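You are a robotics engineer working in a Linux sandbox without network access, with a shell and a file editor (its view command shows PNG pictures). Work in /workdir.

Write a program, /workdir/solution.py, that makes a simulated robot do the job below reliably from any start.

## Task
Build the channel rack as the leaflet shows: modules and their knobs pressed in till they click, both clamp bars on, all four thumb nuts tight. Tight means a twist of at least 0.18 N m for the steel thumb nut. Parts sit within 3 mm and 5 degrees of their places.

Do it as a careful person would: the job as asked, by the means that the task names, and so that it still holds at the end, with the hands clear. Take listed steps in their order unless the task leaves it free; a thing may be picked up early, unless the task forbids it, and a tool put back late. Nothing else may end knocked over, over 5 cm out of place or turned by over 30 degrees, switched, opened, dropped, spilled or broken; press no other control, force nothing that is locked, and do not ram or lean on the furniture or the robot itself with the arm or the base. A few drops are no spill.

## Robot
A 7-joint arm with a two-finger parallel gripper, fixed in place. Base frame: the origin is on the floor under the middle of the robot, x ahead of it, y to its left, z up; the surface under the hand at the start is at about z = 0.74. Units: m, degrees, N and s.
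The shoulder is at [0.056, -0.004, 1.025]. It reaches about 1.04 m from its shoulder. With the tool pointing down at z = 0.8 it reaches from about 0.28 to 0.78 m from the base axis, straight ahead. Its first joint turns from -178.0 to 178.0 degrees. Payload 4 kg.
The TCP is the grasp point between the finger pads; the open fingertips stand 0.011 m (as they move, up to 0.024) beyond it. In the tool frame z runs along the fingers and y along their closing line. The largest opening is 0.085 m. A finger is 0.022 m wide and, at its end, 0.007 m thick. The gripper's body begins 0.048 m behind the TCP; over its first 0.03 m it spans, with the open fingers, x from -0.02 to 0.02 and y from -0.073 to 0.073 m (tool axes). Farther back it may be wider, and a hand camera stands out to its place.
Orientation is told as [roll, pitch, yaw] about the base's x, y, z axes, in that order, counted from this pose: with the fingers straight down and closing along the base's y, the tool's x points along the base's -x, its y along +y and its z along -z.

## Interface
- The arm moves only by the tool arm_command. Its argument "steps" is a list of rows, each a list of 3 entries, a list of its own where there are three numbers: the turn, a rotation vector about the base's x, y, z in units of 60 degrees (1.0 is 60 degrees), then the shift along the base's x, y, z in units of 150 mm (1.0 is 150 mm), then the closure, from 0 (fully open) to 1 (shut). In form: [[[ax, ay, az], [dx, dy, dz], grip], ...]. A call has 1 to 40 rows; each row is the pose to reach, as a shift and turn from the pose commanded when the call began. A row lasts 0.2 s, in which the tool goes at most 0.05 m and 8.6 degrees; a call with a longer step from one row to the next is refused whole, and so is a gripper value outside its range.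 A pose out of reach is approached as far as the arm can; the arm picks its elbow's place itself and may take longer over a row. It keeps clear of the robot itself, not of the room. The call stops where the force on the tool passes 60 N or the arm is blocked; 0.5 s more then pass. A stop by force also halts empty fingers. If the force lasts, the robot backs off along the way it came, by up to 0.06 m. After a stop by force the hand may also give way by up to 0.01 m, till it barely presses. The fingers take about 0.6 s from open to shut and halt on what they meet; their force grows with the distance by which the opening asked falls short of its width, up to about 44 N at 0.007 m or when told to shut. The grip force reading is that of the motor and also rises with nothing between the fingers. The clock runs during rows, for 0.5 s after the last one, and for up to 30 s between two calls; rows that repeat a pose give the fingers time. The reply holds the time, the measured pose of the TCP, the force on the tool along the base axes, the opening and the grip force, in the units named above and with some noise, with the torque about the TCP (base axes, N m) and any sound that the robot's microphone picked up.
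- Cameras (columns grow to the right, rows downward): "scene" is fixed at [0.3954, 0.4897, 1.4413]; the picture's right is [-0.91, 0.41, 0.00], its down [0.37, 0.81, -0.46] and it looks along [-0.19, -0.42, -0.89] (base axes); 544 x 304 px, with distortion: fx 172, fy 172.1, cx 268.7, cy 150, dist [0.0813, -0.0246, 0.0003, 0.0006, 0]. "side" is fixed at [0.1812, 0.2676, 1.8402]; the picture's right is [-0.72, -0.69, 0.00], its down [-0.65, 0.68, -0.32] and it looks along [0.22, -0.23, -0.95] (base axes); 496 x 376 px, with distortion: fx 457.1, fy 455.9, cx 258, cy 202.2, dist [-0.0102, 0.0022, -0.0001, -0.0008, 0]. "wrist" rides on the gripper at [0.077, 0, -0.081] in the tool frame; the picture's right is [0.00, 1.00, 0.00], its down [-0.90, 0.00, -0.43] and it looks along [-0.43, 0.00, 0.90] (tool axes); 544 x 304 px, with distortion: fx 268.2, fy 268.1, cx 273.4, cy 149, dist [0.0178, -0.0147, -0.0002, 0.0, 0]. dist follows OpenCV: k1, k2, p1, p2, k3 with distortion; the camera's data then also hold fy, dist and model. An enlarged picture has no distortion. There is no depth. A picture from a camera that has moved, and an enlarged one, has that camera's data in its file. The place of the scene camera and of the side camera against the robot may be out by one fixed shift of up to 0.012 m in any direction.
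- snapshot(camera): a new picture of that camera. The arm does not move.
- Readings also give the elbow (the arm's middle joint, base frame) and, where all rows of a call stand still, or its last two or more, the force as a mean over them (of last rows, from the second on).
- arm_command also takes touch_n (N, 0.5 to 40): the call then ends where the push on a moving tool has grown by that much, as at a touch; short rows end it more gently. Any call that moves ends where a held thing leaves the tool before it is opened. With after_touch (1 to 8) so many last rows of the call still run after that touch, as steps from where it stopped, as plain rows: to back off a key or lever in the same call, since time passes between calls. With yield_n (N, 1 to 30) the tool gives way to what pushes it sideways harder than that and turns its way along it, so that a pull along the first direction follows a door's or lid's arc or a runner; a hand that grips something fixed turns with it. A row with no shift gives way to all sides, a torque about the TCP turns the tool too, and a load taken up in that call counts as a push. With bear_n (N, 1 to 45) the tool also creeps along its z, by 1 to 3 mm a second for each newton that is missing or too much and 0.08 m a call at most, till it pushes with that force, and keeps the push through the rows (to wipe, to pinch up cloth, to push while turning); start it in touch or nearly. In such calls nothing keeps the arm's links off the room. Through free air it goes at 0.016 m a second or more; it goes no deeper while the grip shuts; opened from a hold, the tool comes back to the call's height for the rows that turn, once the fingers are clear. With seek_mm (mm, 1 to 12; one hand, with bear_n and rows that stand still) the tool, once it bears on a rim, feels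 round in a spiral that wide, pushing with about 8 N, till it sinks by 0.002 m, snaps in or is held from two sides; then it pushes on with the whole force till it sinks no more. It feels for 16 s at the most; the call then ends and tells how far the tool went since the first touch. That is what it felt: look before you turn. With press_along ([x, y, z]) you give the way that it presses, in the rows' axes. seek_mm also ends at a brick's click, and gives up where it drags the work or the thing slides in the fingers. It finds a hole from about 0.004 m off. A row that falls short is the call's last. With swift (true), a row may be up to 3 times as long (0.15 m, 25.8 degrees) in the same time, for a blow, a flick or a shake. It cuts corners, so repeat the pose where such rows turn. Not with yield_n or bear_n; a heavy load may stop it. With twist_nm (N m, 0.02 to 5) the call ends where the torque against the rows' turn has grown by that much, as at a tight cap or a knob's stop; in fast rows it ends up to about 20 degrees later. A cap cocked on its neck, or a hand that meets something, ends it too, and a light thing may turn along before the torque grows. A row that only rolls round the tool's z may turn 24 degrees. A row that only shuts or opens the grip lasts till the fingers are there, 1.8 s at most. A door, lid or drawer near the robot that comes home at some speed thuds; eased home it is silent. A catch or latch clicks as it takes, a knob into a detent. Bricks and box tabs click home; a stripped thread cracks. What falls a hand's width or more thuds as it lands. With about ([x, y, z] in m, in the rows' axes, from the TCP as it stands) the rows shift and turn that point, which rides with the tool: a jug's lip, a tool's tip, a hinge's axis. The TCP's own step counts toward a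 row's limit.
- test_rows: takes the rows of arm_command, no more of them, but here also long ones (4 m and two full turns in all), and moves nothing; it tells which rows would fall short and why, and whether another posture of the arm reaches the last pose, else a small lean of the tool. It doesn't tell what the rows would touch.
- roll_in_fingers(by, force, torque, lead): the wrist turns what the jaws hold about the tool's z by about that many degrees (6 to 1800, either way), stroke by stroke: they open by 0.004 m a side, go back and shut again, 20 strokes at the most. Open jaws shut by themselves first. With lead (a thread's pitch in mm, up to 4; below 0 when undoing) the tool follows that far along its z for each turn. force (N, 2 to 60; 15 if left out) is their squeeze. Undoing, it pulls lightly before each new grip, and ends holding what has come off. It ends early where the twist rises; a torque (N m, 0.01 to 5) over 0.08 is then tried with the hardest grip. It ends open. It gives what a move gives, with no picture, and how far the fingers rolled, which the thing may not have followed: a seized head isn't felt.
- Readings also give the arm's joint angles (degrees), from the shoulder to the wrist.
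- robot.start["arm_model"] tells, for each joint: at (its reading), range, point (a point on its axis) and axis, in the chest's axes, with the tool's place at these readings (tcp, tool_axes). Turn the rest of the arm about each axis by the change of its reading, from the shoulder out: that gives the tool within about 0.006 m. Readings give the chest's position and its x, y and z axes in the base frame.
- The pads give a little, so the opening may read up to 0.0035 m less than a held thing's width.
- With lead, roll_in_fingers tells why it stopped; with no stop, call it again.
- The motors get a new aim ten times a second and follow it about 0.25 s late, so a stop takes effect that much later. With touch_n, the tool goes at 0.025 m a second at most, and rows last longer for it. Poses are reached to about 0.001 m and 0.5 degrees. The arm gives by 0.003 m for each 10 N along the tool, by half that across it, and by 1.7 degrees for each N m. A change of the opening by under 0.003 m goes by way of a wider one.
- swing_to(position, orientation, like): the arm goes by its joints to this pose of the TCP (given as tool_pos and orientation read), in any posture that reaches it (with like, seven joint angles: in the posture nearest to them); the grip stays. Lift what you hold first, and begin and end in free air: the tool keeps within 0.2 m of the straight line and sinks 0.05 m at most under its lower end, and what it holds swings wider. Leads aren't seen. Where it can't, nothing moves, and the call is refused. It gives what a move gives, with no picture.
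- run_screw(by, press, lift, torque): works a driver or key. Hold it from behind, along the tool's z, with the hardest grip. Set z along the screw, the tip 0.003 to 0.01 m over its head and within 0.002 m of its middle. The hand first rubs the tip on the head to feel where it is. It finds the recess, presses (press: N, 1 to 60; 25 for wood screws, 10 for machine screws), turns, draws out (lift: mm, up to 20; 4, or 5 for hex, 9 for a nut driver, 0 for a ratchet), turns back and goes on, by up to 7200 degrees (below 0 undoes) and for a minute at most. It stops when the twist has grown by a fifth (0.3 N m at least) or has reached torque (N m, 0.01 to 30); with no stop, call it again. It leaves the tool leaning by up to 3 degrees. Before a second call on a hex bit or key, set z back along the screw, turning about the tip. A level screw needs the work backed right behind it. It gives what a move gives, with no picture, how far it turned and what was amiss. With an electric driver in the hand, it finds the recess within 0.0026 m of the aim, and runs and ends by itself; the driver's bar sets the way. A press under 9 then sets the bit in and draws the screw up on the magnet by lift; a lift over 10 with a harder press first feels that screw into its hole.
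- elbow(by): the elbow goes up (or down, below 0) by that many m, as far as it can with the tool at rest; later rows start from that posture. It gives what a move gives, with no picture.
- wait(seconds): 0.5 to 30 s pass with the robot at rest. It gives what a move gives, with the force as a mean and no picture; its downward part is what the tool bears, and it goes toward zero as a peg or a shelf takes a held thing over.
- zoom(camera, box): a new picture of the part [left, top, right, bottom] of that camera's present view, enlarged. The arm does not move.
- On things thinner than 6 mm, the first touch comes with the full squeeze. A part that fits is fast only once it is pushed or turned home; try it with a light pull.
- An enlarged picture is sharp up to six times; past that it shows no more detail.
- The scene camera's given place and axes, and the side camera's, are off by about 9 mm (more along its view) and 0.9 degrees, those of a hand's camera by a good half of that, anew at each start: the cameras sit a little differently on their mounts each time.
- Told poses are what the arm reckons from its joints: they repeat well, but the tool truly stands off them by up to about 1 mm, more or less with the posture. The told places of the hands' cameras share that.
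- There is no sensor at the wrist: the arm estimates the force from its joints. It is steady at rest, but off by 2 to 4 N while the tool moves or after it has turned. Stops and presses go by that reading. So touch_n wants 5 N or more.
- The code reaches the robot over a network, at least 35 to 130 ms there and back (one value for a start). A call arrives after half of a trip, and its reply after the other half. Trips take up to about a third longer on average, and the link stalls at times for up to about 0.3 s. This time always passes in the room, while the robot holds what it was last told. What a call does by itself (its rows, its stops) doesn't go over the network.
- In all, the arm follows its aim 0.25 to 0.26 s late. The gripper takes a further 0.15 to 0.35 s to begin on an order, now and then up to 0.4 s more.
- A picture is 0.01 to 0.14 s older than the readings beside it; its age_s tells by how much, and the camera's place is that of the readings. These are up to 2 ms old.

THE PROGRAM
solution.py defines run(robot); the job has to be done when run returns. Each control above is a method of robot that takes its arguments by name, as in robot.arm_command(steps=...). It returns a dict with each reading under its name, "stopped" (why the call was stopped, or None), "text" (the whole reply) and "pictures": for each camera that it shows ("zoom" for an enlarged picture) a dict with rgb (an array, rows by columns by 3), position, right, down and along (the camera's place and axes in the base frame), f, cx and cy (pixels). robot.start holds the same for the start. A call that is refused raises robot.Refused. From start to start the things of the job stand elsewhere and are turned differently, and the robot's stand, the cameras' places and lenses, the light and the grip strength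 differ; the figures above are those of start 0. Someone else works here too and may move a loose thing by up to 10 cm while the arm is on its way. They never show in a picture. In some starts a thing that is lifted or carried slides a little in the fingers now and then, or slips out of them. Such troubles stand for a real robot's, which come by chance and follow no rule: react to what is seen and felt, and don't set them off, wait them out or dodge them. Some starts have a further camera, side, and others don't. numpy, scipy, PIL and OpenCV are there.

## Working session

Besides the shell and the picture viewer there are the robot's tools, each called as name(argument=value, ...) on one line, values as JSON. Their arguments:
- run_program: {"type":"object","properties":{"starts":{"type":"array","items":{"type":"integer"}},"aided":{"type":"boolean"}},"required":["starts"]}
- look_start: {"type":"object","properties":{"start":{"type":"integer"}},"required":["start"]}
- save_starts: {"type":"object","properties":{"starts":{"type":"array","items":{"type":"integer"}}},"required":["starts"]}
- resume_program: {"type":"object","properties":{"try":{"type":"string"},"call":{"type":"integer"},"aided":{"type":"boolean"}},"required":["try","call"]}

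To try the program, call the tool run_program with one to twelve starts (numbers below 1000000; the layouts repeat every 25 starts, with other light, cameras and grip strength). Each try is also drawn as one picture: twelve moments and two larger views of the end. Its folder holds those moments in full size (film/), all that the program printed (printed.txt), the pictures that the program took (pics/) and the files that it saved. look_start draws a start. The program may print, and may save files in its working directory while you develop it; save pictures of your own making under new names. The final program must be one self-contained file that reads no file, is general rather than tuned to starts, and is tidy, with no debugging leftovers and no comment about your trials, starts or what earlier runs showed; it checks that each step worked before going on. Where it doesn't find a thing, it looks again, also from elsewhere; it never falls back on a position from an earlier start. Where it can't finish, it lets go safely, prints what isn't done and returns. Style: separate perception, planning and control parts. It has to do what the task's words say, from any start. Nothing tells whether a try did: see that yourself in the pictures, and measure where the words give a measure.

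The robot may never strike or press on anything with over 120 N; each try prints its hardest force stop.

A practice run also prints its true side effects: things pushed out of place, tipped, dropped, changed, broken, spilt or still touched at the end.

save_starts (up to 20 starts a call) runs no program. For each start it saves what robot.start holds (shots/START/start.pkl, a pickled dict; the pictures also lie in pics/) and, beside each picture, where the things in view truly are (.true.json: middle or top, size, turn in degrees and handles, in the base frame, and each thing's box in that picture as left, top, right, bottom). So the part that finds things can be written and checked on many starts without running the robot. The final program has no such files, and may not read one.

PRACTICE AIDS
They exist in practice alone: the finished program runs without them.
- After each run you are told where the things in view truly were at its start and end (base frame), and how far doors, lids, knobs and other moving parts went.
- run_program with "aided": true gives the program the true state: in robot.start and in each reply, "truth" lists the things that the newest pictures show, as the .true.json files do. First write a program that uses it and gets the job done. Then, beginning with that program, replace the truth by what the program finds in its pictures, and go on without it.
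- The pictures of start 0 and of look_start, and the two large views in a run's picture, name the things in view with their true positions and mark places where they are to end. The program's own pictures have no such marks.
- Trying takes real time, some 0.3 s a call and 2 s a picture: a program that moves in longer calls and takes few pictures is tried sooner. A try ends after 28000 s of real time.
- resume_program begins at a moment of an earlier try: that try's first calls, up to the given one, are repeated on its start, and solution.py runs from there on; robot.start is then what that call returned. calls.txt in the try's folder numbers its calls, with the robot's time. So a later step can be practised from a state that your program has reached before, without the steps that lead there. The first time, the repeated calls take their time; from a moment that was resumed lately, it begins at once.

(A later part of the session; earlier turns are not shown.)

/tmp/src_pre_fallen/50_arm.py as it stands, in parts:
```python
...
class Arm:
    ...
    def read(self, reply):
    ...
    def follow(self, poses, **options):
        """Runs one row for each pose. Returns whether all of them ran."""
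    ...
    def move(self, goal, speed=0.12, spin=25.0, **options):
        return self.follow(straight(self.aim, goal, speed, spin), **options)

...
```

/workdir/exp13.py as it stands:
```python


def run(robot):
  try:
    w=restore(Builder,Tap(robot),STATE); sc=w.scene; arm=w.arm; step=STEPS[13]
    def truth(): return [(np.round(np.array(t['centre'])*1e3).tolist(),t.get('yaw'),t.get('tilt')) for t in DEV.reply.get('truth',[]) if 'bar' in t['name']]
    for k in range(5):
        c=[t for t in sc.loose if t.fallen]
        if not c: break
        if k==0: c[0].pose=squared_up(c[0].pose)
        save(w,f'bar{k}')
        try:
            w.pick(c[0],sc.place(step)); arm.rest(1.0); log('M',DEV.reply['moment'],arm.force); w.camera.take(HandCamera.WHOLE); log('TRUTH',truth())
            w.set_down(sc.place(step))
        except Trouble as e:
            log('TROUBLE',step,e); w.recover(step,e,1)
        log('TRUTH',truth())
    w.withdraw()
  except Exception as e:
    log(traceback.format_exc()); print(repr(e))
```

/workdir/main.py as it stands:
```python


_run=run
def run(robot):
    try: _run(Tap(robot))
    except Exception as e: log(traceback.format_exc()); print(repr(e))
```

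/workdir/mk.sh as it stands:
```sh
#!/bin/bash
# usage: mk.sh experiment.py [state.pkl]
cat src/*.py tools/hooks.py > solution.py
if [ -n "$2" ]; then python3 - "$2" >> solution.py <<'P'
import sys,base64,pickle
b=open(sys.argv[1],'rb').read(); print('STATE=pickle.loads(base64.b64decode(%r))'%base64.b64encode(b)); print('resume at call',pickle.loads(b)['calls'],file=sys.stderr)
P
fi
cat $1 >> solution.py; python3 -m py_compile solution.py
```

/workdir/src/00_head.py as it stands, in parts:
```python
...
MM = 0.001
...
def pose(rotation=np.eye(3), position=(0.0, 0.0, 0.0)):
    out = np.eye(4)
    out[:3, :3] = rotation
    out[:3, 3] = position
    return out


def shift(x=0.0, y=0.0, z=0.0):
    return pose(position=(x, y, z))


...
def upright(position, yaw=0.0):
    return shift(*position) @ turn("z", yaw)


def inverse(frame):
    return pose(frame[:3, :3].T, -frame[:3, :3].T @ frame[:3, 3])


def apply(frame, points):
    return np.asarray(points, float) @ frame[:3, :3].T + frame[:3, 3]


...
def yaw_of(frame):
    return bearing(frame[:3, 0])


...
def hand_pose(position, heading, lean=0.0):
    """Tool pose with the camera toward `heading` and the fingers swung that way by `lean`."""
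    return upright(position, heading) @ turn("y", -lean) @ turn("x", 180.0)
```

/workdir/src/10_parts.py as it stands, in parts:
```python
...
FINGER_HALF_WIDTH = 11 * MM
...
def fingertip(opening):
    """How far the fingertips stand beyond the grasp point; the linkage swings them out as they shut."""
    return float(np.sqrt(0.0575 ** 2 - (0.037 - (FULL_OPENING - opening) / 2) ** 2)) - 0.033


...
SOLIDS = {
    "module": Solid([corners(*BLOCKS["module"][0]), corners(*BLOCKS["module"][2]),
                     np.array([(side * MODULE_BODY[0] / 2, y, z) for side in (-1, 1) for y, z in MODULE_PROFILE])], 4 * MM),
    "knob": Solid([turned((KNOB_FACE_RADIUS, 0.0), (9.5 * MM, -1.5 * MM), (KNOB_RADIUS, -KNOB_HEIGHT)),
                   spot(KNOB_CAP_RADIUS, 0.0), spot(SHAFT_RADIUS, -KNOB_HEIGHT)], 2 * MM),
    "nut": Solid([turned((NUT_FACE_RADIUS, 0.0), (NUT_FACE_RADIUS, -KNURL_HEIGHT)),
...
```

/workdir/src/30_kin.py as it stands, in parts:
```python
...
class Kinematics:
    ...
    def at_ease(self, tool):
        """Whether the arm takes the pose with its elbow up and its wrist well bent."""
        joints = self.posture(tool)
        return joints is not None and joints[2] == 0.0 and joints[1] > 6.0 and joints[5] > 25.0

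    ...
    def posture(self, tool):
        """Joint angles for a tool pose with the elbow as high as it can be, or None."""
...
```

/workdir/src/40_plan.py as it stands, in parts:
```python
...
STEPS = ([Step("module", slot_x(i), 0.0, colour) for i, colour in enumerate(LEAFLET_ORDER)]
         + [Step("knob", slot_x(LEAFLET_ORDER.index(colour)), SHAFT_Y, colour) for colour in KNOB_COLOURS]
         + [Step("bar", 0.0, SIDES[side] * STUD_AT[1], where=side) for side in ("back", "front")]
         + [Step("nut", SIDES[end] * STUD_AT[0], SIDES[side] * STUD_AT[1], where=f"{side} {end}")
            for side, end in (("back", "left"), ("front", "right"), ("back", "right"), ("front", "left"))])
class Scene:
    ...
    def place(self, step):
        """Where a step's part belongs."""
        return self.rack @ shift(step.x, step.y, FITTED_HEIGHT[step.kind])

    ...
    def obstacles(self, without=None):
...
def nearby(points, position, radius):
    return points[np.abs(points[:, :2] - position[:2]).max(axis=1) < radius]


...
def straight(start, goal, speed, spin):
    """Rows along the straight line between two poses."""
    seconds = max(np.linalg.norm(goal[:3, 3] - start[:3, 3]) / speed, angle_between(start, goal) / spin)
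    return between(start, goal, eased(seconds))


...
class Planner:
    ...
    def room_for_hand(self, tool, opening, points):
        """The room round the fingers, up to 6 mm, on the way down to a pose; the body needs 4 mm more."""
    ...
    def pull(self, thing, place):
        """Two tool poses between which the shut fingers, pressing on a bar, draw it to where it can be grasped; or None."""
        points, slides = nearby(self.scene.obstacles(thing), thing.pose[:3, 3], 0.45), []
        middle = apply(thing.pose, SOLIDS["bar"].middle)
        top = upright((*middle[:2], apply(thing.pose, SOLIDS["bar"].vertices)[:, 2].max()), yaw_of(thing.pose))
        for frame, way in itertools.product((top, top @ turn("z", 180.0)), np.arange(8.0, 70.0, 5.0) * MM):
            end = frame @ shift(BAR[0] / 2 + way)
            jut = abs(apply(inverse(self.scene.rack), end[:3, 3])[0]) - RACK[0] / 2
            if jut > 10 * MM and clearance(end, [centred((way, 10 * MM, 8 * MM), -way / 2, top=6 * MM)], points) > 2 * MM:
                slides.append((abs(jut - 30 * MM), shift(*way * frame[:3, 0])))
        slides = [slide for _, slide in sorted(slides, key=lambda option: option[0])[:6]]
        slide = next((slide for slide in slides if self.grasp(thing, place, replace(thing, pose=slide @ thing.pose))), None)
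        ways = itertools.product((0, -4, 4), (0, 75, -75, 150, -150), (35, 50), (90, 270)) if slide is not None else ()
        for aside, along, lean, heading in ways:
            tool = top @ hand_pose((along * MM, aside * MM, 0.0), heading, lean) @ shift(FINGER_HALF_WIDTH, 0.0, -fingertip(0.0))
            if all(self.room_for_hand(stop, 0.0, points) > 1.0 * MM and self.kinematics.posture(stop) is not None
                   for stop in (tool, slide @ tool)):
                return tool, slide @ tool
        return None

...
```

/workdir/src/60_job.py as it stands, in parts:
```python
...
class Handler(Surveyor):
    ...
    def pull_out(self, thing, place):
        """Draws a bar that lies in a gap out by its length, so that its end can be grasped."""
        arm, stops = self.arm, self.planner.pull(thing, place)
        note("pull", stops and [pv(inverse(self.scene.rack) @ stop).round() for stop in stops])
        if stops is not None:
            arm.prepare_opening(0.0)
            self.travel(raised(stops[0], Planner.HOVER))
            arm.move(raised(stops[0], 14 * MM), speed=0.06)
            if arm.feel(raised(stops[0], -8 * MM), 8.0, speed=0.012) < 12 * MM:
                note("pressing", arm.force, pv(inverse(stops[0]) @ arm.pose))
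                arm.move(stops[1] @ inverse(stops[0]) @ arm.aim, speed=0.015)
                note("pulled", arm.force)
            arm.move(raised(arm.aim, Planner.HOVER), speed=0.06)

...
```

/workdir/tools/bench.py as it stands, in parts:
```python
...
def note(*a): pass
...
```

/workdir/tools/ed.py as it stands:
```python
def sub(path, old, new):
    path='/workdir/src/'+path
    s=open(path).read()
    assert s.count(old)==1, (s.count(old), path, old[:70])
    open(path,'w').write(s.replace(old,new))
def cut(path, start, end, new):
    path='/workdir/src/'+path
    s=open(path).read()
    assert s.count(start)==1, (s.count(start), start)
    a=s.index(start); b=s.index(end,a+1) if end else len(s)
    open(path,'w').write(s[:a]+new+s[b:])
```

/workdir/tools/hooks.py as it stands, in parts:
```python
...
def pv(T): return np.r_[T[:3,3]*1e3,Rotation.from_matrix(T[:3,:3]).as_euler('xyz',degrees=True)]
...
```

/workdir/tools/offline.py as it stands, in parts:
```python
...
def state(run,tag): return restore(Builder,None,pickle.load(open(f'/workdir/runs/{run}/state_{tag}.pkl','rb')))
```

```bash
cd /workdir && cat src/00_head.py && sed -n 1,140p src/10_parts.py && cat tools/hooks.py
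```

```text
"""Builds the channel rack: seven modules, six knobs, two clamp bars and four thumb nuts.

The file has four parts: geometry and part drawings, perception, planning, and control.
Lengths are in metres and angles in degrees unless a name says otherwise. A pose is a 4x4 matrix.
"""
import contextlib
import copy
import functools
import itertools
from dataclasses import dataclass, replace

import cv2
import numpy as np
from scipy.optimize import least_squares, linear_sum_assignment
from scipy.spatial import ConvexHull
from scipy.spatial.transform import Rotation

# ======================================================================================
# Geometry
# ======================================================================================

MM = 0.001
UP = np.array([0.0, 0.0, 1.0])


def pose(rotation=np.eye(3), position=(0.0, 0.0, 0.0)):
    out = np.eye(4)
    out[:3, :3] = rotation
    out[:3, 3] = position
    return out


def shift(x=0.0, y=0.0, z=0.0):
    return pose(position=(x, y, z))


def turn(axis, degrees):
    """Pose that turns about the named axis."""
    c, s = np.cos(np.radians(degrees)), np.sin(np.radians(degrees))
    i = ("xyz".index(axis) + 1) % 3
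    j = (i + 1) % 3
    out = np.eye(4)
    out[i, i], out[i, j], out[j, i], out[j, j] = c, -s, s, c
    return out


def upright(position, yaw=0.0):
    return shift(*position) @ turn("z", yaw)


def inverse(frame):
    return pose(frame[:3, :3].T, -frame[:3, :3].T @ frame[:3, 3])


def apply(frame, points):
    return np.asarray(points, float) @ frame[:3, :3].T + frame[:3, 3]


def from_twist(twist):
    """Pose from a shift and a rotation vector in radians."""
    return pose(cv2.Rodrigues(np.array(twist[3:], float))[0], twist[:3])


def to_twist(frame):
    return np.r_[frame[:3, 3], Rotation.from_matrix(frame[:3, :3]).as_rotvec()]


def unit(vectors):
    return vectors / np.maximum(np.linalg.norm(vectors, axis=-1, keepdims=True), 1e-12)


def wrap(degrees):
    return (degrees + 180.0) % 360.0 - 180.0


def bearing(vector):
    return float(np.degrees(np.arctan2(vector[1], vector[0])))


def yaw_of(frame):
    return bearing(frame[:3, 0])


def tilt_of(frame):
    return float(np.degrees(np.arccos(np.clip(frame[2, 2], -1.0, 1.0))))


def apart(a, b):
    """Horizontal distance between two poses."""
    return float(np.linalg.norm(a[:2, 3] - b[:2, 3]))


def angle_between(a, b):
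    return float(np.degrees(np.linalg.norm(to_twist(inverse(a) @ b)[3:])))


def raised(frame, height):
    return shift(z=height) @ frame


def hand_pose(position, heading, lean=0.0):
    """Tool pose with the camera toward `heading` and the fingers swung that way by `lean`."""
    return upright(position, heading) @ turn("y", -lean) @ turn("x", 180.0)


# ======================================================================================
# Drawings of the parts and of the hand
# ======================================================================================
# Rack frame: middle of its top face, x along the row as read from the front, y to the back.
# A module's frame is the middle of its face plate, y toward the label. Knobs, bars and nuts have
# theirs in the middle of the top face.

LEAFLET_ORDER = ("white", "red", "yellow", "blue", "orange", "purple", "green")
KNOB_COLOURS = LEAFLET_ORDER[1:]

TABLE_HEIGHT = 0.74

RACK = np.array([354.0, 144.0, 63.0]) * MM
SLOT = np.array([38.0, 102.0]) * MM
SLOT_PITCH = 42 * MM
STUD_AT = np.array([162.0, 60.0]) * MM
STUD_RADIUS, STUD_HEIGHT = 3 * MM, 27 * MM
COLLAR_RADIUS, COLLAR_HEIGHT = 8 * MM, 3 * MM

PLATE = np.array([41.0, 128.0, 3.0]) * MM
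MODULE_BODY = np.array([37.0, 100.0]) * MM
MODULE_HEIGHT, MODULE_CHAMFER = 53 * MM, 25 * MM
HANDLE = np.array([12.0, 24.0, 22.0]) * MM
HANDLE_Y = -34 * MM
SHAFT_Y, SHAFT_RADIUS, SHAFT_HEIGHT = 18 * MM, 3 * MM, 13 * MM
DIAL_Y, DIAL_RADIUS, DOT_RADIUS = 18.2 * MM, 14.6 * MM, 0.95 * MM
LAMP_Y, LAMP_RADIUS = 24.2 * MM, 3.9 * MM

KNOB_RADIUS, KNOB_FACE_RADIUS, KNOB_CAP_RADIUS, KNOB_HEIGHT = 10 * MM, 8.5 * MM, 5 * MM, 18 * MM
BAR = np.array([348.0, 16.0, 10.0]) * MM
BAR_HOLE_RADIUS = 4.2 * MM
REST, BATTEN, BATTEN_X = np.array([360.0, 90.0, 8.0]) * MM, np.array([10.0, 90.0, 8.0]) * MM, 100 * MM
BAR_REST_Y, BAR_REST_HEIGHT = 25 * MM, REST[2] + BATTEN[2] + BAR[2]
NUT_RADIUS, NUT_FACE_RADIUS, NUT_HOLE_RADIUS = 12.9 * MM, 12.5 * MM, 3.2 * MM
BOSS_RADIUS = 7.5 * MM
NUT_HEIGHT, KNURL_HEIGHT, THREAD_PITCH, THREAD_TRAVEL = 15 * MM, 11 * MM, 1 * MM, 6 * MM
TRAY, TRAY_WALL, TRAY_FLOOR = np.array([235.0, 335.0, 12.0]) * MM, 2.5 * MM, 4 * MM
LEAFLET, LEAFLET_SLOPE = np.array([424.0, 305.0]) * MM, 60.0

FULL_OPENING = 85.3 * MM
FINGER_HALF_WIDTH = 11 * MM
CAMERA_MOUNT = shift(0.077, 0.0, -0.0812) @ turn("y", -25.5) @ turn("z", 90.0)


def slot_x(index):
    return (index - 3) * SLOT_PITCH


def fingertip(opening):
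    """How far the fingertips stand beyond the grasp point; the linkage swings them out as they shut."""
    return float(np.sqrt(0.0575 ** 2 - (0.037 - (FULL_OPENING - opening) / 2) ** 2)) - 0.033


def both_sides(blocks):
    return np.array(blocks + [((low[0], -high[1], low[2]), (high[0], -low[1], high[2])) for low, high in blocks])


def finger_blocks(opening):
    """Boxes (low corner, high corner) in the tool frame that enclose both fingers."""
    tip, half = fingertip(opening), opening / 2
    return both_sides([((-0.011, half, tip - 0.018), (0.011, half + 0.0072, tip)),
                       ((-0.011, half, tip - 0.038), (0.011, half + 0.0135, tip - 0.018)),
                       ((-0.0145, half + 0.002, tip - 0.046), (0.0145, half + 0.022, tip - 0.038)),
                       ((-0.020, 0.006 + half / 2, -0.075), (0.020, half + 0.033, tip - 0.045))])


def body_blocks(opening):
    """Boxes for the rest of the hand: finger links, palm, camera and wrist."""
    tip, half = fingertip(opening), opening / 2
    links = both_sides([((-0.020, 0.0, -0.095), (0.020, 0.046 + 0.55 * half, tip - 0.062)),
                        ((-0.020, 0.0, -0.095), (0.020, 0.064 + 0.1 * half, tip - 0.080))])
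    return np.concatenate([links, [((-0.038, -0.048, -0.170), (0.038, 0.048, -0.075)),
                                   ((0.035, -0.065, -0.135), (0.110, 0.065, -0.060)),
                                   ((-0.055, -0.055, -0.360), (0.055, 0.055, -0.170))]])


def hand_blocks(opening):
    return np.concatenate([finger_blocks(opening), body_blocks(opening)])


def centred(size, x=0.0, y=0.0, top=0.0):
    """A box of the given size whose top face has its middle at the given place."""
    return (x - size[0] / 2, y - size[1] / 2, top - size[2]), (x + size[0] / 2, y + size[1] / 2, top)


BLOCKS = {
    "module": np.array([centred(PLATE), centred((*MODULE_BODY, MODULE_HEIGHT)), centred(HANDLE, 0, HANDLE_Y, HANDLE[2]),
                        centred((2 * SHAFT_RADIUS, 2 * SHAFT_RADIUS, SHAFT_HEIGHT), 0, SHAFT_Y, SHAFT_HEIGHT)]),
    "knob": np.array([centred((2 * KNOB_RADIUS, 2 * KNOB_RADIUS, KNOB_HEIGHT))]),
    "nut": np.array([centred((2 * NUT_RADIUS, 2 * NUT_RADIUS, NUT_HEIGHT))]),
    "bar": np.array([centred(BAR)]),
}
HEIGHT = {"module": MODULE_HEIGHT, "knob": KNOB_HEIGHT, "nut": NUT_HEIGHT, "bar": BAR[2]}
FITTED_HEIGHT = {"module": PLATE[2], "knob": PLATE[2] + 3 * MM + KNOB_HEIGHT, "bar": PLATE[2] + BAR[2],
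                 "nut": PLATE[2] + BAR[2] + NUT_HEIGHT}


def corners(low, high):
    return np.array(list(itertools.product(*zip(low, high))))


def fill(blocks, step=5 * MM):
    """Points that fill the boxes."""
    counts = [np.ceil(np.subtract(high, low) / step).astype(int) + 1 for low, high in blocks]
    return np.vstack([list(itertools.product(*map(np.linspace, low, high, count)))
                      for (low, high), count in zip(blocks, counts)])


def top_points(blocks, step=5 * MM):
    """Points that cover the top faces of the boxes."""
    return fill([((*low[:2], high[2]), high) for low, high in blocks], step)


def extent(kind, frame, margin=10 * MM):
    """The corners of a box round a part."""
    return apply(frame, corners(BLOCKS[kind][:, 0].min(axis=0) - margin, BLOCKS[kind][:, 1].max(axis=0) + margin))


# An outline is an array with a point and the edge's direction there in each row.


def line(a, b, step=2 * MM, least=2):
    a, b = np.array(a, float), np.array(b, float)
    count = max(least, int(np.linalg.norm(b - a) / step))
    where = (np.arange(count)[:, None] + 0.5) / count
    return np.c_[a + where * (b - a), np.tile(unit(b - a), (count, 1))]


def rectangle(width, depth, x=0.0, y=0.0, z=0.0, step=2 * MM, trim=1.5 * MM):
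    w, d = width / 2, depth / 2
    return np.vstack([line((x - w + trim, y + s * d, z), (x + w - trim, y + s * d, z), step) for s in (-1, 1)]
                     + [line((x + s * w, y - d + trim, z), (x + s * w, y + d - trim, z), step) for s in (-1, 1)])


def circle(radius, x=0.0, y=0.0, z=0.0, count=40):
    angle = np.linspace(0, 2 * np.pi, count, endpoint=False)
    c, s, o = np.cos(angle), np.sin(angle), np.zeros(count)
    return np.c_[x + radius * c, y + radius * s, z + o, -s, c, o]


# ---- development hooks ----
import time,pickle,base64,re,traceback
np.set_printoptions(precision=2,suppress=True,linewidth=200)
def pv(T): return np.r_[T[:3,3]*1e3,Rotation.from_matrix(T[:3,:3]).as_euler('xyz',degrees=True)]
class DEV: calls=0; t=0.0; views=[]; verbose=False
def log(*a): print(f'[{DEV.calls} {DEV.t:.0f}s]',*a,file=open('log.txt','a'))
class Tap:
    def __init__(s,robot): s.r=robot; s.start=robot.start; s.Refused=robot.Refused
    def __getattr__(s,name):
        def call(**k):
            r=getattr(s.r,name)(**k); DEV.calls+=1; DEV.t=r.get('t',DEV.t); DEV.reply=r
            if name not in('zoom','snapshot'):
                o={a:b for a,b in k.items() if a!='steps'}
                extra=' '.join(l for l in r['text'].split('\n') if not re.match(r'(t|tool_pos|orientation|wrist_force|moment|gripper_width|grasp_force|joint angles|elbow|chest position|chest axes|mean force|joints allow[^:]*):',l))
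                extra=re.sub(r'stopped in row.*','',extra)
                if DEV.verbose or (extra and name!='elbow' and 'snap' not in extra) or (r.get('stopped') and not re.search('as much as was asked|by the amount asked',r['stopped'])): log(name,len(k.get('steps',[])),o,'pos',np.array(r.get('tool_pos',[0]))*1e3,'F',r.get('mean force',r.get('wrist_force')),'M',r.get('moment'),'w',r.get('gripper_width'),'|',str(r.get('stopped'))[:75],'|',extra)
                j=r.get('joint angles')
                if j is not None and (j[1]<0 or j[5]<0 or abs(j[4])>140): log('ODD',name,j)
            return r
        return call
_take=HandCamera.take
def take(self,box):
    v=_take(self,box); d=dict(v.__dict__); d['rgb']=v.rgb.astype(np.uint8); d.pop('clear'); d['call']=DEV.calls
    with open('views.pkl','ab') as f: pickle.dump(d,f)
    return v
HandCamera.take=take
def note(tag,*a):
    if len(a)==3 and isinstance(a[1],Fit):
        log(tag,a[0],'d',to_twist(inverse(a[2])@a[1].pose)*([1e3]*3+[57.3]*3),f'sup {a[1].support:.2f} seen {a[1].seen:.2f}')
        with open('fits.pkl','ab') as f: pickle.dump((DEV.calls,tag,None if a[0] is None else a[0].kind,a[1].pose,a[2]),f)
    else: log(tag,*[round(x*1e3,1) if isinstance(x,float) and abs(x)<.2 else x for x in a])
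def plain(th): return (th.kind,th.pose,th.rgb,th.quality,th.colour,th.fallen)
def save(w,tag):
    sc=w.scene
    S=dict(homes={STEPS.index(k):v for k,v in w.nut_homes.items()},calls=DEV.calls,C=w.camera.correction,rack=sc.rack,leaflet=sc.leaflet,trays=sc.trays,rest=sc.rest,loose=[plain(t) for t in sc.loose],fitted=[(STEPS.index(k),plain(t)) for k,t in sc.fitted.items()],
           bias=w.arm.bias,commanded=w.arm.commanded,closure=w.arm.closure,load=None if w.load is None else (plain(w.load.thing),w.load.seat,w.load.width),room=sc.room and (sc.room.frame,(sc.room.radius*1e3).clip(0,255).astype(np.uint8)),lens=(w.camera.f,w.camera.centre,w.camera.size),kin=dict(w.kinematics.__dict__),
           told=w.arm.told,opening=w.arm.opening,joints=w.arm.joints,force=w.arm.force)
    pickle.dump(S,open(f'state_{tag}.pkl','wb')); log('saved',tag)
def restore(cls,robot,S):
    w=cls.__new__(cls); a=w.arm=Arm.__new__(Arm); a.robot=robot; K=Kinematics.__new__(Kinematics); K.__dict__.update(S['kin']); a.kinematics=w.kinematics=K
    for k in('bias','commanded','closure','told','opening','joints','force'): setattr(a,k,S[k])
    a.stopped=None; a.sounds=''; a.text=''
    c=w.camera=HandCamera.__new__(HandCamera); c.arm=a; c.correction=S['C']; c.f,c.centre,c.size=S['lens']
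    sc=w.scene=Scene(S['rack']); sc.leaflet=S['leaflet']; sc.trays=S['trays']; sc.rest=S.get('rest'); sc.loose=[Thing(*t) for t in S['loose']]; sc.fitted={STEPS[t[0] if len(t)==2 else i]:Thing(*(t[1] if len(t)==2 else t)) for i,t in enumerate(S['fitted'])}
    sc.room=Room.__new__(Room); sc.room.frame,sc.room.radius=S['room'][0],S['room'][1]/1e3
    w.nut_homes={STEPS[k]:v for k,v in S.get('homes',{}).items()}
    w.planner=Planner(K,sc); w.load=None if S['load'] is None else Load(Thing(*S['load'][0]),*S['load'][1:]); DEV.calls=S['calls']
    if w.load: w.load.thing=min((t for t in sc.loose if t.kind==w.load.thing.kind),key=lambda t:apart(t.pose,w.load.thing.pose))
    return w
```

```bash
cd /workdir && cat src/30_kin.py && cat tools/bench.py && cat tools/sum.sh && ls runs/035* && tail -40 runs/035*/log.txt
```

```text
# ======================================================================================
# Planning
# ======================================================================================

ROW_SECONDS = 0.2


class Kinematics:
    """The arm's joint model, used to choose postures and to test reach."""

    LIMIT_MARGIN = np.array([8.0, 6.0, 8.0, 1.0, 8.0, 4.0, 8.0])

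    def __init__(self, start):
        model = start["arm_model"]
        chest = pose(np.array(start["chest axes"]).T, start["chest position"])
        self.rest = np.array(model["at"], float)
        self.range = np.array(model["range"], float)
        self.points = apply(chest, model["point"])
        self.axes = unit(np.array(model["axis"]) @ chest[:3, :3].T)
        self.tool = chest @ pose(np.array(model["tool_axes"]).T, model["tcp"])
        self.column = self.points[0, :2]
        self.shoulder = np.r_[self.column, self.points[1, 2]]
        self.upper = np.linalg.norm(self.points[3] - self.points[1])
        self.fore = np.linalg.norm(self.points[5] - self.points[3])
        self.hand = np.linalg.norm(self.tool[:3, 3] - self.points[5])
        self.nearest, self.farthest = 0.25, self.upper + self.fore - 0.012

    def forward(self, joints):
        """Tool pose and Jacobian at the given joint angles."""
        frame, points, axes = np.eye(4), [], []
        for point, axis, angle in zip(self.points, self.axes, np.radians(joints - self.rest)):
            points.append(frame[:3, :3] @ point + frame[:3, 3])
            axes.append(frame[:3, :3] @ axis)
            rotation = cv2.Rodrigues(axis * angle)[0]
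            frame = frame @ pose(rotation, point - rotation @ point)
        tool = frame @ self.tool
        return tool, np.c_[np.cross(axes, tool[:3, 3] - np.array(points)), axes].T

    def azimuth(self, position):
        return bearing(np.asarray(position)[:2] - self.column)

    @staticmethod
    def plain(joints):
        """Whether neither the shoulder nor the wrist has turned over."""
        return joints[1] > 0.0 and joints[5] > 0.0 and abs(joints[2]) < 70.0 and abs(joints[4]) < 140.0

    def at_ease(self, tool):
        """Whether the arm takes the pose with its elbow up and its wrist well bent."""
        joints = self.posture(tool)
        return joints is not None and joints[2] == 0.0 and joints[1] > 6.0 and joints[5] > 25.0

    def spans(self, tool):
        wrist = tool[:3, 3] - self.hand * tool[:3, 2] - self.shoulder
        outward = tool[:2, 3] - self.column
        return (wrist[:2] @ unit(outward) > 0.18 and np.linalg.norm(outward) > 0.17
                and self.nearest < np.linalg.norm(wrist) < self.farthest)

    def drawn_in(self, tool):
        """The pose, shifted level so that the upper arm isn't upright, nor the arm stretched or its wrist at the stop."""
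        wrist = tool[:3, 3] - self.hand * tool[:3, 2] - self.shoulder
        forward, up = self.upper * np.sin(np.radians(14.0)), self.upper * np.cos(np.radians(14.0))
        low = max(forward + np.sqrt(max(self.fore ** 2 - min(wrist[2] - up, 0.0) ** 2, 0.0)), self.nearest)
        high = np.sqrt(max(self.farthest ** 2 - wrist[2] ** 2, low ** 2))
        radius = np.linalg.norm(wrist[:2])
        slope = np.arcsin(-tool[:2, 2] @ unit(wrist[:2])) - np.radians(21.0)
        elbow = np.arcsin(np.clip((wrist[2] + self.fore * np.sin(slope)) / self.upper, -1.0, 1.0))
        if elbow > -slope:
            high = np.clip(self.upper * np.cos(elbow) + self.fore * np.cos(slope), low, high)
        return shift(*wrist[:2] * (np.clip(radius, low, high) / radius - 1.0)) @ tool

    def posture(self, tool):
        """Joint angles for a tool pose with the elbow as high as it can be, or None."""
        if not self.spans(tool):
            return None
        wrist = tool[:3, 3] - self.hand * tool[:3, 2] - self.shoulder
        span, base = np.linalg.norm(wrist), bearing(wrist)
        bend = np.arccos((span ** 2 - self.upper ** 2 - self.fore ** 2) / (2 * self.upper * self.fore))
        lift = np.arccos(wrist[2] / span) - np.arctan2(self.fore * np.sin(bend), self.upper + self.fore * np.cos(bend))
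        local = (turn("y", -np.degrees(lift + bend)) @ turn("z", -base) @ tool)[:3, :3]
        spin = np.degrees(np.arctan2(local[2, 1], -local[2, 0]))
        seed = np.array([base, np.degrees(lift), 0.0, np.degrees(bend), -bearing(local[:, 2]),
                         np.degrees(np.arccos(np.clip(local[2, 2], -1, 1))), wrap(180.0 - spin)])
        for swivel in (0.0, 20.0, -20.0, 40.0, -40.0):
            joints = self._solve(tool, seed, swivel)
            if joints is None:
                return None
            inside = np.minimum(joints - self.range[:, 0], self.range[:, 1] - joints) >= self.LIMIT_MARGIN
            if not inside[:6].all() or joints[5] < 10.0:
                if swivel == 0.0:
                    return None
            elif inside[6]:
                return joints
        return None

    def _solve(self, tool, seed, swivel):
        joints, free = seed.copy(), [0, 1, 3, 4, 5, 6]
        joints[2] = swivel
        for _ in range(30):
            now, jacobian = self.forward(joints)
            error = np.r_[tool[:3, 3] - now[:3, 3], cv2.Rodrigues(tool[:3, :3] @ now[:3, :3].T)[0].ravel()]
            if np.linalg.norm(error) < 3e-4:
                return wrap(joints)
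            jacobian = jacobian[:, free]
            step = np.degrees(np.linalg.solve(jacobian.T @ jacobian + 1e-6 * np.eye(6), jacobian.T @ error))
            joints[free] += step * min(1.0, 20.0 / np.abs(step).max())
        return None


def viewing_pose(target, distance, heading, slant):
    """Tool pose from which the camera sees the target above the fingers, looking outward by `slant`."""
    tool = hand_pose((0.0, 0.0, 0.0), heading, slant + 15.0)
    ray = np.array([-np.sin(np.radians(15.0)), 0.0, np.cos(np.radians(15.0))])
    return shift(*(np.asarray(target) - apply(tool, CAMERA_MOUNT[:3, 3] + distance * ray))) @ tool


exec(open('/workdir/tools/drops.py').read())
def note(*a): pass
def cases():
    out=[]
    for run in sorted(os.path.basename(d) for d in glob.glob('/workdir/runs/03[34]_start*')):
        L=open(f'/workdir/runs/{run}/log.txt').read().split('\n'); tag=None; spot=None
        for i,l in enumerate(L):
            m=re.match(r'\[(\d+) \d+s\] (DROP|set down) (.*?) \[(.*?)\]',l)
            if m: first=int(m[1]); spot=np.array(m[4].split()[:3],float)/1e3; kind=m[3].split()[-1]; colour=m[3].split()[0]
            if ' saved ' in l: tag=l.split()[-1]
            if 'guesses' in l and spot is not None:
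                last=int(l[1:].split()[0]); t=None
                for l2 in L[i+1:]:
                    m=re.match(r'\[(\d+) \d+s\] examined (\w+) (\d) (.*?)\[(.*?)\]',l2)
                    if not m: 
                        if 'TRUTH' in l2 or 'guesses' in l2: break
                        continue
                    p=np.array(m[5].split(),float); T=pose(Rotation.from_euler('xyz',p[3:],degrees=True).as_matrix(),p[:3]/1e3)
                    f=m[4].split()
                    ok=(float(f[2])>.55 and float(f[2])*float(f[4])>1.5) if len(f)>1 else float(f[0])>.5 and float(f[0])<2
                    if ok and np.linalg.norm(T[:2,3]-spot[:2])<.15: t=apply(T,SOLIDS[kind].middle); break
                out.append(dict(run=run,tag=tag,first=first,last=last,spot=spot,kind=kind,colour=colour,truth=t)); spot=None
    return out
def scene_of(c):
    w=state(c['run'],c['tag']); sc=w.scene
    C=[t for t in sc.loose if t.kind==c['kind'] and (t.colour==c['colour'] or not t.colour)]
    th=min(C,key=lambda t:np.linalg.norm(t.pose[:2,3]-c['spot'][:2])-t.fallen) if C else Thing(c['kind'],np.eye(4),np.zeros(3),0); C and sc.loose.remove(th)
    V=views(c['run'],c['first']+1,c['last'])
    V=V[:6]
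    return w,th,V
def all_cases():
    C=pickle.load(open('/tmp/cases.pkl','rb'))
    C[11]['truth']=np.array([.350,-.404,.757]); C[23]['truth']=np.array([.212,-.520,.757])
    for d in drops()+real_drops():
        t=d['truth']; C.append(dict(run=d['run'],tag=d['tag'],first=d['first'],last=d['last'],spot=d['spot'],kind=d['step'].kind,colour=d['step'].colour,truth=None if not t else np.array(t['centre']),step=d['step']))
    return C
_so=scene_of
def scene_of(c):
    if c['tag']!='survey': return _so(c)
    w=state(c['run'],c['tag']); sc=w.scene; done=STEPS[:STEPS.index(c['step'])]
    for st in done:
        th=min((t for t in sc.loose if (t.kind,t.colour)==(st.kind,st.colour)),key=lambda t:apart(t.pose,sc.place(st))); sc.loose.remove(th); th.pose=sc.place(st); sc.fitted[st]=th
    th=min((t for t in sc.loose if (t.kind,t.colour)==(c['kind'],c['colour'])),key=lambda t:np.linalg.norm(t.pose[:3,3]-c['spot'])); sc.loose.remove(th)
    V=views(c['run'],c['first']+1,c['last'])[:6]
    return w,th,V
def ranked(c,search_fn):
    w,th,V=scene_of(c); S=SOLIDS[c['kind']]; t0=time.time()
    G=search_fn(w,th,V,np.r_[c['spot'][:2],w.scene.table+HEIGHT[c['kind']]])
    G=distinct([(s,T@shift(*S.middle)) for s,T in G],35*MM)[:6]
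    e=[np.linalg.norm(T[:2,3]-c['truth'][:2]) if c['truth'] is not None else 9 for s,T in G]
    return ' '.join(f'{"*" if x<(.03 if c["kind"] in("module","bar") else .012) else ""}{s:.2f}' for (s,T),x in zip(G,e))+f' ({time.time()-t0:.0f}s)',G,w,V
#!/bin/bash
# troubles of a batch: sum.sh NNN [pattern]
for d in runs/$1_start*; do echo "== $d $(tail -1 $d/log.txt | cut -c1-40)"; grep -E "${2:-TROUBLE|LOST|UNWIND|Error|sought|harder|thud|survey [0-9]|out of reach}" $d/log.txt | sed -e 's/  */ /g' | cut -c1-${3:-170}; done
calls.txt
film
film.png
log.txt
pics
printed.txt
solution.py
state_bar0.pkl
state_bar1.pkl
state_bar2.pkl
state_bar3.pkl
state_bar4.pkl
views.pkl
[540 1561s] ODD arm_command [-94.7, 84.4, -71.9, 134.1, -34.4, -40.9, 113.5]
[541 1563s] ODD arm_command [-94.8, 86.6, -70.2, 133.9, -31.1, -41.3, 113.3]
[541 1563s] pressing [1.  0.1 0.8] [-0.38  0.05 -0.3   0.1   0.   -0.34]
[542 1567s] ODD arm_command [-91.6, 89.2, -71.4, 137.6, -28.9, -48.8, 110.3]
[542 1567s] pulled [ 2.5  0.4 -0.7]
[543 1570s] ODD arm_command [-92.7, 74.4, -79.9, 138.3, -42.9, -42.8, 108.0]
[543 1570s] TROUBLE back bar there was no way to grasp it as it lay
[544 1571s] ODD arm_command [-92.3, 74.5, -80.0, 138.6, -42.6, -43.7, 107.2]
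[545 1574s] ODD arm_command [-97.1, 58.4, -86.9, 135.3, -59.9, -31.6, 111.0]
[546 1577s] ODD arm_command [-63.1, 42.1, -80.3, 93.4, -134.7, -77.3, 139.0]
[547 1580s] ODD elbow [-39.6, 21.8, -30.0, 94.2, -167.1, -62.3, 168.0]
[547 1580s] UNWIND [ -39.6   21.8  -30.    94.2 -167.1  -62.3  168. ]
[548 1581s] ODD arm_command [-39.6, 21.8, -30.0, 94.2, -167.1, -62.3, 167.9]
[560 1608s] found bar 0 of 1
[560 1608s] guesses [(0.4, array([ 498., -150.,  753.]), 75), (0.32, array([498., -96., 755.]), 105), (0.31, array([ 506., -193.,  792.]), 87)]
[571 1646s] examined bar 4 - sup 0.87 seen 2.7 [ 500. -144.  748.    0.    0.   91.] 0
[571 1646s] TRUTH [([419.0, -150.0, 761.0], -90.0, 0), ([501.0, -144.0, 745.0], -89.0, 180)]
[571 1646s] saved bar4
[571 1646s] pull [array([  72., -100.,  -30.,  180.,  -50.,   90.]), array([  44., -100.,  -30.,  180.,  -50.,   90.])]
[572 1678s] ODD arm_command [-65.5, 38.8, -21.0, 135.1, 48.0, -34.9, 3.5]
[572 1678s] UNWIND [-65.5  38.8 -21.  135.1  48.  -34.9   3.5]
[573 1681s] ODD arm_command [-88.9, 21.8, -49.3, 127.7, 93.5, -18.3, -52.0]
[575 1693s] ODD arm_command [-95.6, 71.9, -77.2, 134.5, -44.3, -35.1, 110.8]
[576 1695s] ODD arm_command [-94.4, 84.0, -71.3, 134.3, -32.8, -41.0, 111.5]
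[577 1698s] ODD arm_command [-94.7, 86.8, -70.0, 134.0, -30.3, -41.7, 112.3]
[577 1698s] pressing [ 0.   0.9 -0.4] [-0.47 -0.1  -0.18 -0.15  0.2   0.13]
[578 1702s] ODD arm_command [-91.2, 88.8, -70.8, 137.8, -27.8, -49.0, 108.6]
[578 1702s] pulled [ 0.2  0.4 -0.2]
[579 1704s] ODD arm_command [-92.5, 74.0, -79.4, 138.4, -41.9, -42.7, 106.5]
[579 1704s] TROUBLE back bar there was no way to grasp it as it lay
[580 1706s] ODD arm_command [-92.5, 74.0, -79.4, 138.4, -41.9, -42.7, 106.5]
[581 1708s] ODD arm_command [-97.1, 57.7, -85.9, 135.1, -58.8, -30.1, 110.0]
[582 1712s] ODD arm_command [-62.9, 41.0, -78.8, 93.4, -135.9, -76.2, 140.3]
[583 1715s] ODD elbow [-28.8, 19.8, -14.6, 94.5, -173.9, -61.5, 174.6]
[583 1715s] UNWIND [ -28.8   19.8  -14.6   94.5 -173.9  -61.5  174.6]
[584 1716s] ODD arm_command [-28.8, 19.8, -14.6, 94.5, -173.9, -61.5, 174.5]
[596 1746s] found bar 0 of 1
[596 1746s] guesses [(0.42, array([ 500., -145.,  746.]), 177), (0.33, array([498., -84., 756.]), 74), (0.32, array([ 508., -185.,  807.]), 88), (0.3, array([ 500., -220.,  755.]), 80)]
[606 1784s] examined bar 4 - sup 0.83 seen 2.7 [ 500. -144.  749.    0.   -0.  -89.] 0
[606 1784s] TRUTH [([419.0, -150.0, 761.0], -90.0, 0), ([501.0, -144.0, 745.0], -89.0, 180)]
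```

```bash
cd /workdir && python3 - <<'E'
exec(open('/workdir/tools/ed.py').read())
sub('60_job.py','''                arm.move(stops[1] @ inverse(stops[0]) @ arm.aim, speed=0.015)
                note("pulled", arm.force)
''','''                goal = stops[1] @ inverse(stops[0]) @ arm.aim
                arm.follow([arm.aim] * 5 + straight(arm.aim, goal, 0.015, 10.0), bear_n=8.0, press_along=[0.0, 0.0, -1.0])
                note("pulled", arm.force)
''')
sub('40_plan.py','''        ways = itertools.product((0, -4, 4), (0, 75, -75, 150, -150), (35, 50), (90, 270)) if slide is not None else ()
        for aside, along, lean, heading in ways:
''','''        ways = itertools.product((25, 35, 45), (0, -4, 4), (0, 75, -75, 150, -150), (90, 270)) if slide is not None else ()
        for lean, aside, along, heading in ways:
''')
sub('40_plan.py','''            if all(self.room_for_hand(stop, 0.0, points) > 1.0 * MM and self.kinematics.posture(stop) is not None
                   for stop in (tool, slide @ tool)):
''','''            if all(self.room_for_hand(stop, 0.0, points) > 1.0 * MM and self.kinematics.at_ease(stop)
                   for stop in (tool, slide @ tool)):
''')
E
cat > /tmp/p1.py <<'E'
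exec(open('/workdir/tools/bench.py').read())
w=state('035_start103','bar1'); sc=w.scene
th=[t for t in sc.loose if t.fallen][0]
print(pv(inverse(sc.rack)@th.pose), pv(inverse(sc.rack)@sc.rest))
st=w.planner.pull(th,sc.place(STEPS[13]))
print(st and [pv(inverse(sc.rack)@s) for s in st])
K=w.kinematics
points=nearby(sc.obstacles(th),th.pose[:3,3],.45)
middle = apply(th.pose, SOLIDS["bar"].middle)
top = upright((*middle[:2], apply(th.pose, SOLIDS["bar"].vertices)[:, 2].max()), yaw_of(th.pose))
for lean,aside,along,heading in itertools.product((20,25,35,45),(0,-4,4),(0,150,-150),(90,270)):
    tool = top @ hand_pose((along * MM, aside * MM, 0.0), heading, lean) @ shift(FINGER_HALF_WIDTH, 0.0, -fingertip(0.0))
    r=w.planner.room_for_hand(tool,0,points)
    if r>0: print(lean,aside,along,heading,round(r*1e3,1),K.posture(tool))
E
python3 /tmp/p1.py
```

```text
[ -2.48 -84.69 -55.51   0.     0.12 179.67] [   3.15 -141.6   -63.      0.      0.     -1.16]
None
25 4 -150 270 0.2 [-44.21  42.34   0.   110.76 -64.37  19.32 105.14]
35 4 0 270 0.3 [ -15.48   42.19   20.    136.6  -133.37   41.11  160.17]
35 4 -150 270 1.0 [ -49.49   44.13    0.    117.73 -102.02   26.77  147.92]
45 4 0 270 1.3 [ -50.48   51.81  -20.    142.07 -161.74   48.3  -153.21]
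45 4 -150 270 2.1 [ -40.58   49.96   20.    123.25 -113.84   54.05  160.39]
```

```bash
cd /workdir && python3 - <<'E'
exec(open('/workdir/tools/ed.py').read())
sub('40_plan.py','''itertools.product((25, 35, 45), (0, -4, 4), (0, 75, -75, 150, -150), (90, 270)) if slide is not None else ()
        for lean, aside, along, heading in ways:''','''itertools.product((0, -4, 4), (25, 35, 50), (0, 75, -75, 150, -150), (90, 270)) if slide is not None else ()
        for aside, lean, along, heading in ways:''')
sub('40_plan.py','''> 1.0 * MM and self.kinematics.at_ease(stop)
''','''> 1.0 * MM and self.kinematics.posture(stop) is not None
''')
E
python3 /tmp/p1.py | head -2; ./mk.sh exp13.py runs/034_start103/state_fallen7_0.pkl
```

```text
[ -2.48 -84.69 -55.51   0.     0.12 179.67] [   3.15 -141.6   -63.      0.      0.     -1.16]
[array([  72.44, -100.61,  -30.98,  180.  ,  -50.  ,   89.67]), array([  44.44, -100.45,  -30.98,  180.  ,  -50.  ,   89.67])]resume at call 427
```

resume_program(try="034_start103", call=427, aided=true)

```text
start 103: the program ran to its end; ended at 1343 s after 71 calls; force stops 0; side effects: none; picture: runs/036_start103/film.png
truly, at the start (base frame, m): rack case middle [0.585, -0.144, 0.785], turned -89.0 degrees; clamp bar middle [0.419, -0.15, 0.761], turned -90.0 degrees; clamp bar middle [0.469, -0.15, 0.761], turned -90.0 degrees; white power module middle [0.653, -0.428, 0.781], turned -102.0 degrees; red preamp module middle [0.49, 0.382, 0.777], turned -63.0 degrees; yellow gate module middle [0.655, 0.361, 0.777], turned -96.0 degrees; blue equaliser module middle [0.478, 0.253, 0.781], turned -90.0 degrees; orange compressor module middle [0.668, 0.124, 0.781], turned -55.0 degrees; purple delay module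 middle [0.64, 0.253, 0.781], turned -90.0 degrees; green output module middle [0.453, 0.118, 0.781], turned -63.0 degrees; red knob middle [0.68, -0.528, 0.753], turned 179.0 degrees; yellow knob middle [0.361, -0.553, 0.749], turned 35.0 degrees; blue knob middle [0.395, -0.606, 0.749], turned 7.0 degrees; orange knob middle [0.467, -0.659, 0.749], turned 61.0 degrees; purple knob middle [0.467, -0.487, 0.753], turned -7.0 degrees; green knob middle [0.703, -0.182, 0.749], turned -91.0 degrees
truly, at the end (base frame, m): rack case middle [0.585, -0.144, 0.785], turned -89.0 degrees; clamp bar middle [0.406, -0.149, 0.761], turned -93.0 degrees; clamp bar middle [0.47, -0.131, 0.761], turned -90.0 degrees; white power module middle [0.504, -0.487, 0.781], turned -2.0 degrees; red preamp module middle [0.701, 0.013, 0.777], turned -12.0 degrees; yellow gate module middle [0.655, 0.361, 0.777], turned -96.0 degrees; blue equaliser module middle [0.478, 0.253, 0.781], turned -90.0 degrees; orange compressor module middle [0.668, 0.124, 0.781], turned -55.0 degrees; purple delay module middle [0.64, 0.253, 0.781], turned -90.0 degrees; green output module middle [0.453, 0.118, 0.781], turned -63.0 degrees; red knob middle [0.463, -0.393, 0.753], turned -106.0 degrees; yellow knob middle [0.433, -0.444, 0.753], turned -154.0 degrees; blue knob middle [0.395, -0.606, 0.749], turned 7.0 degrees; orange knob middle [0.467, -0.659, 0.749], turned 61.0 degrees; purple knob middle [0.467, -0.487, 0.753], turned -7.0 degrees; green knob middle [0.703, -0.182, 0.749], turned -91.0 degrees
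```

```bash
cd /workdir && grep -v ODD runs/036_start103/log.txt | sed -e 's/  */ /g' | cut -c1-220
```

```text
[427 0s] saved bar0
[427 0s] pull [array([148., -97., -30., 180., -50., 90.]), array([120., -97., -30., 180., -50., 90.])]
[429 1147s] UNWIND [-67.8 39.9 -14.9 123.6 71.8 -33.4 -17.7]
[435 1172s] pressing [-1.2 1.2 2.4] [-0.28 -0.3 0.59 0.01 -0.1 -0.09]
[436 1177s] pulled [-2. 0. 8.1]
[437 1180s] TROUBLE back bar there was no way to grasp it as it lay
[451 1205s] found bar 0 of 1
[451 1205s] guesses [(0.45, array([ 498., -118., 747.]), 170), (0.34, array([ 499., -174., 751.]), 175), (0.31, array([497., -79., 754.]), 75)]
[461 1241s] examined bar 4 - sup 0.76 seen 2.7 [ 499. -118. 748. 0. -0. -89.] 0
[461 1241s] TRUTH [([419.0, -150.0, 761.0], -90.0, 0), ([500.0, -118.0, 745.0], -89.0, 180)]
[461 1241s] saved bar1
[465 1265s] gripped bar [150.56 0. 77.86 180. -19.98 0. ] 16.0 20.000000000000068
[467 1268s] M [0.1, 0.16, -0.13] [ 1.2 -0.34 -0.61]
[468 1268s] TRUTH [([418.0, -150.0, 761.0], -90.0, 0), ([500.0, -117.0, 758.0], -89.0, 176)]
[468 1268s] resting place [ 467.37 -131.15 766.65 0. 0. -90.1 ]
[474 1281s] set down bar [ 467.75 -130.79 755.96 0.38 -0.02 -90.16]
[486 1302s] found bar 1 of 1
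[495 1328s] examined bar 3 - sup 0.75 seen 2.8 [ 468. -132. 766. -0. 0. 90.] 0
[495 1328s] TRUTH [([406.0, -149.0, 761.0], -93.0, 0), ([470.0, -131.0, 761.0], -90.0, 180)]
```

View /workdir/runs/036_start103/film.png

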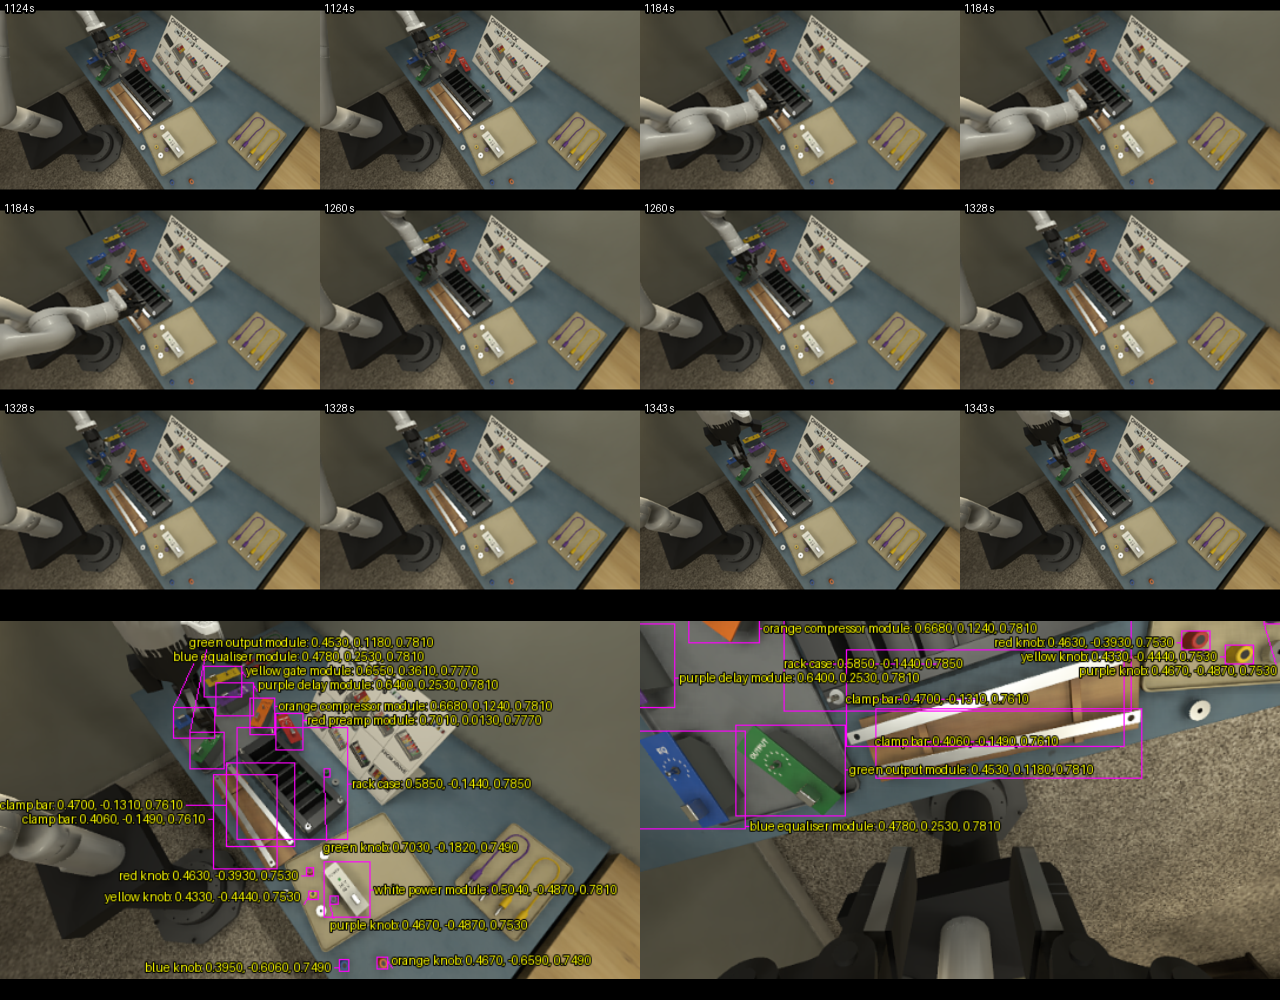

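```bash
cd /workdir && ./mk.sh main.py && rm -rf /tmp/src_037 && cp -r src /tmp/src_037 && df -h /workdir | tail -1
```

```text
/dev/vda        252G  6.2G   75G   8% /
```

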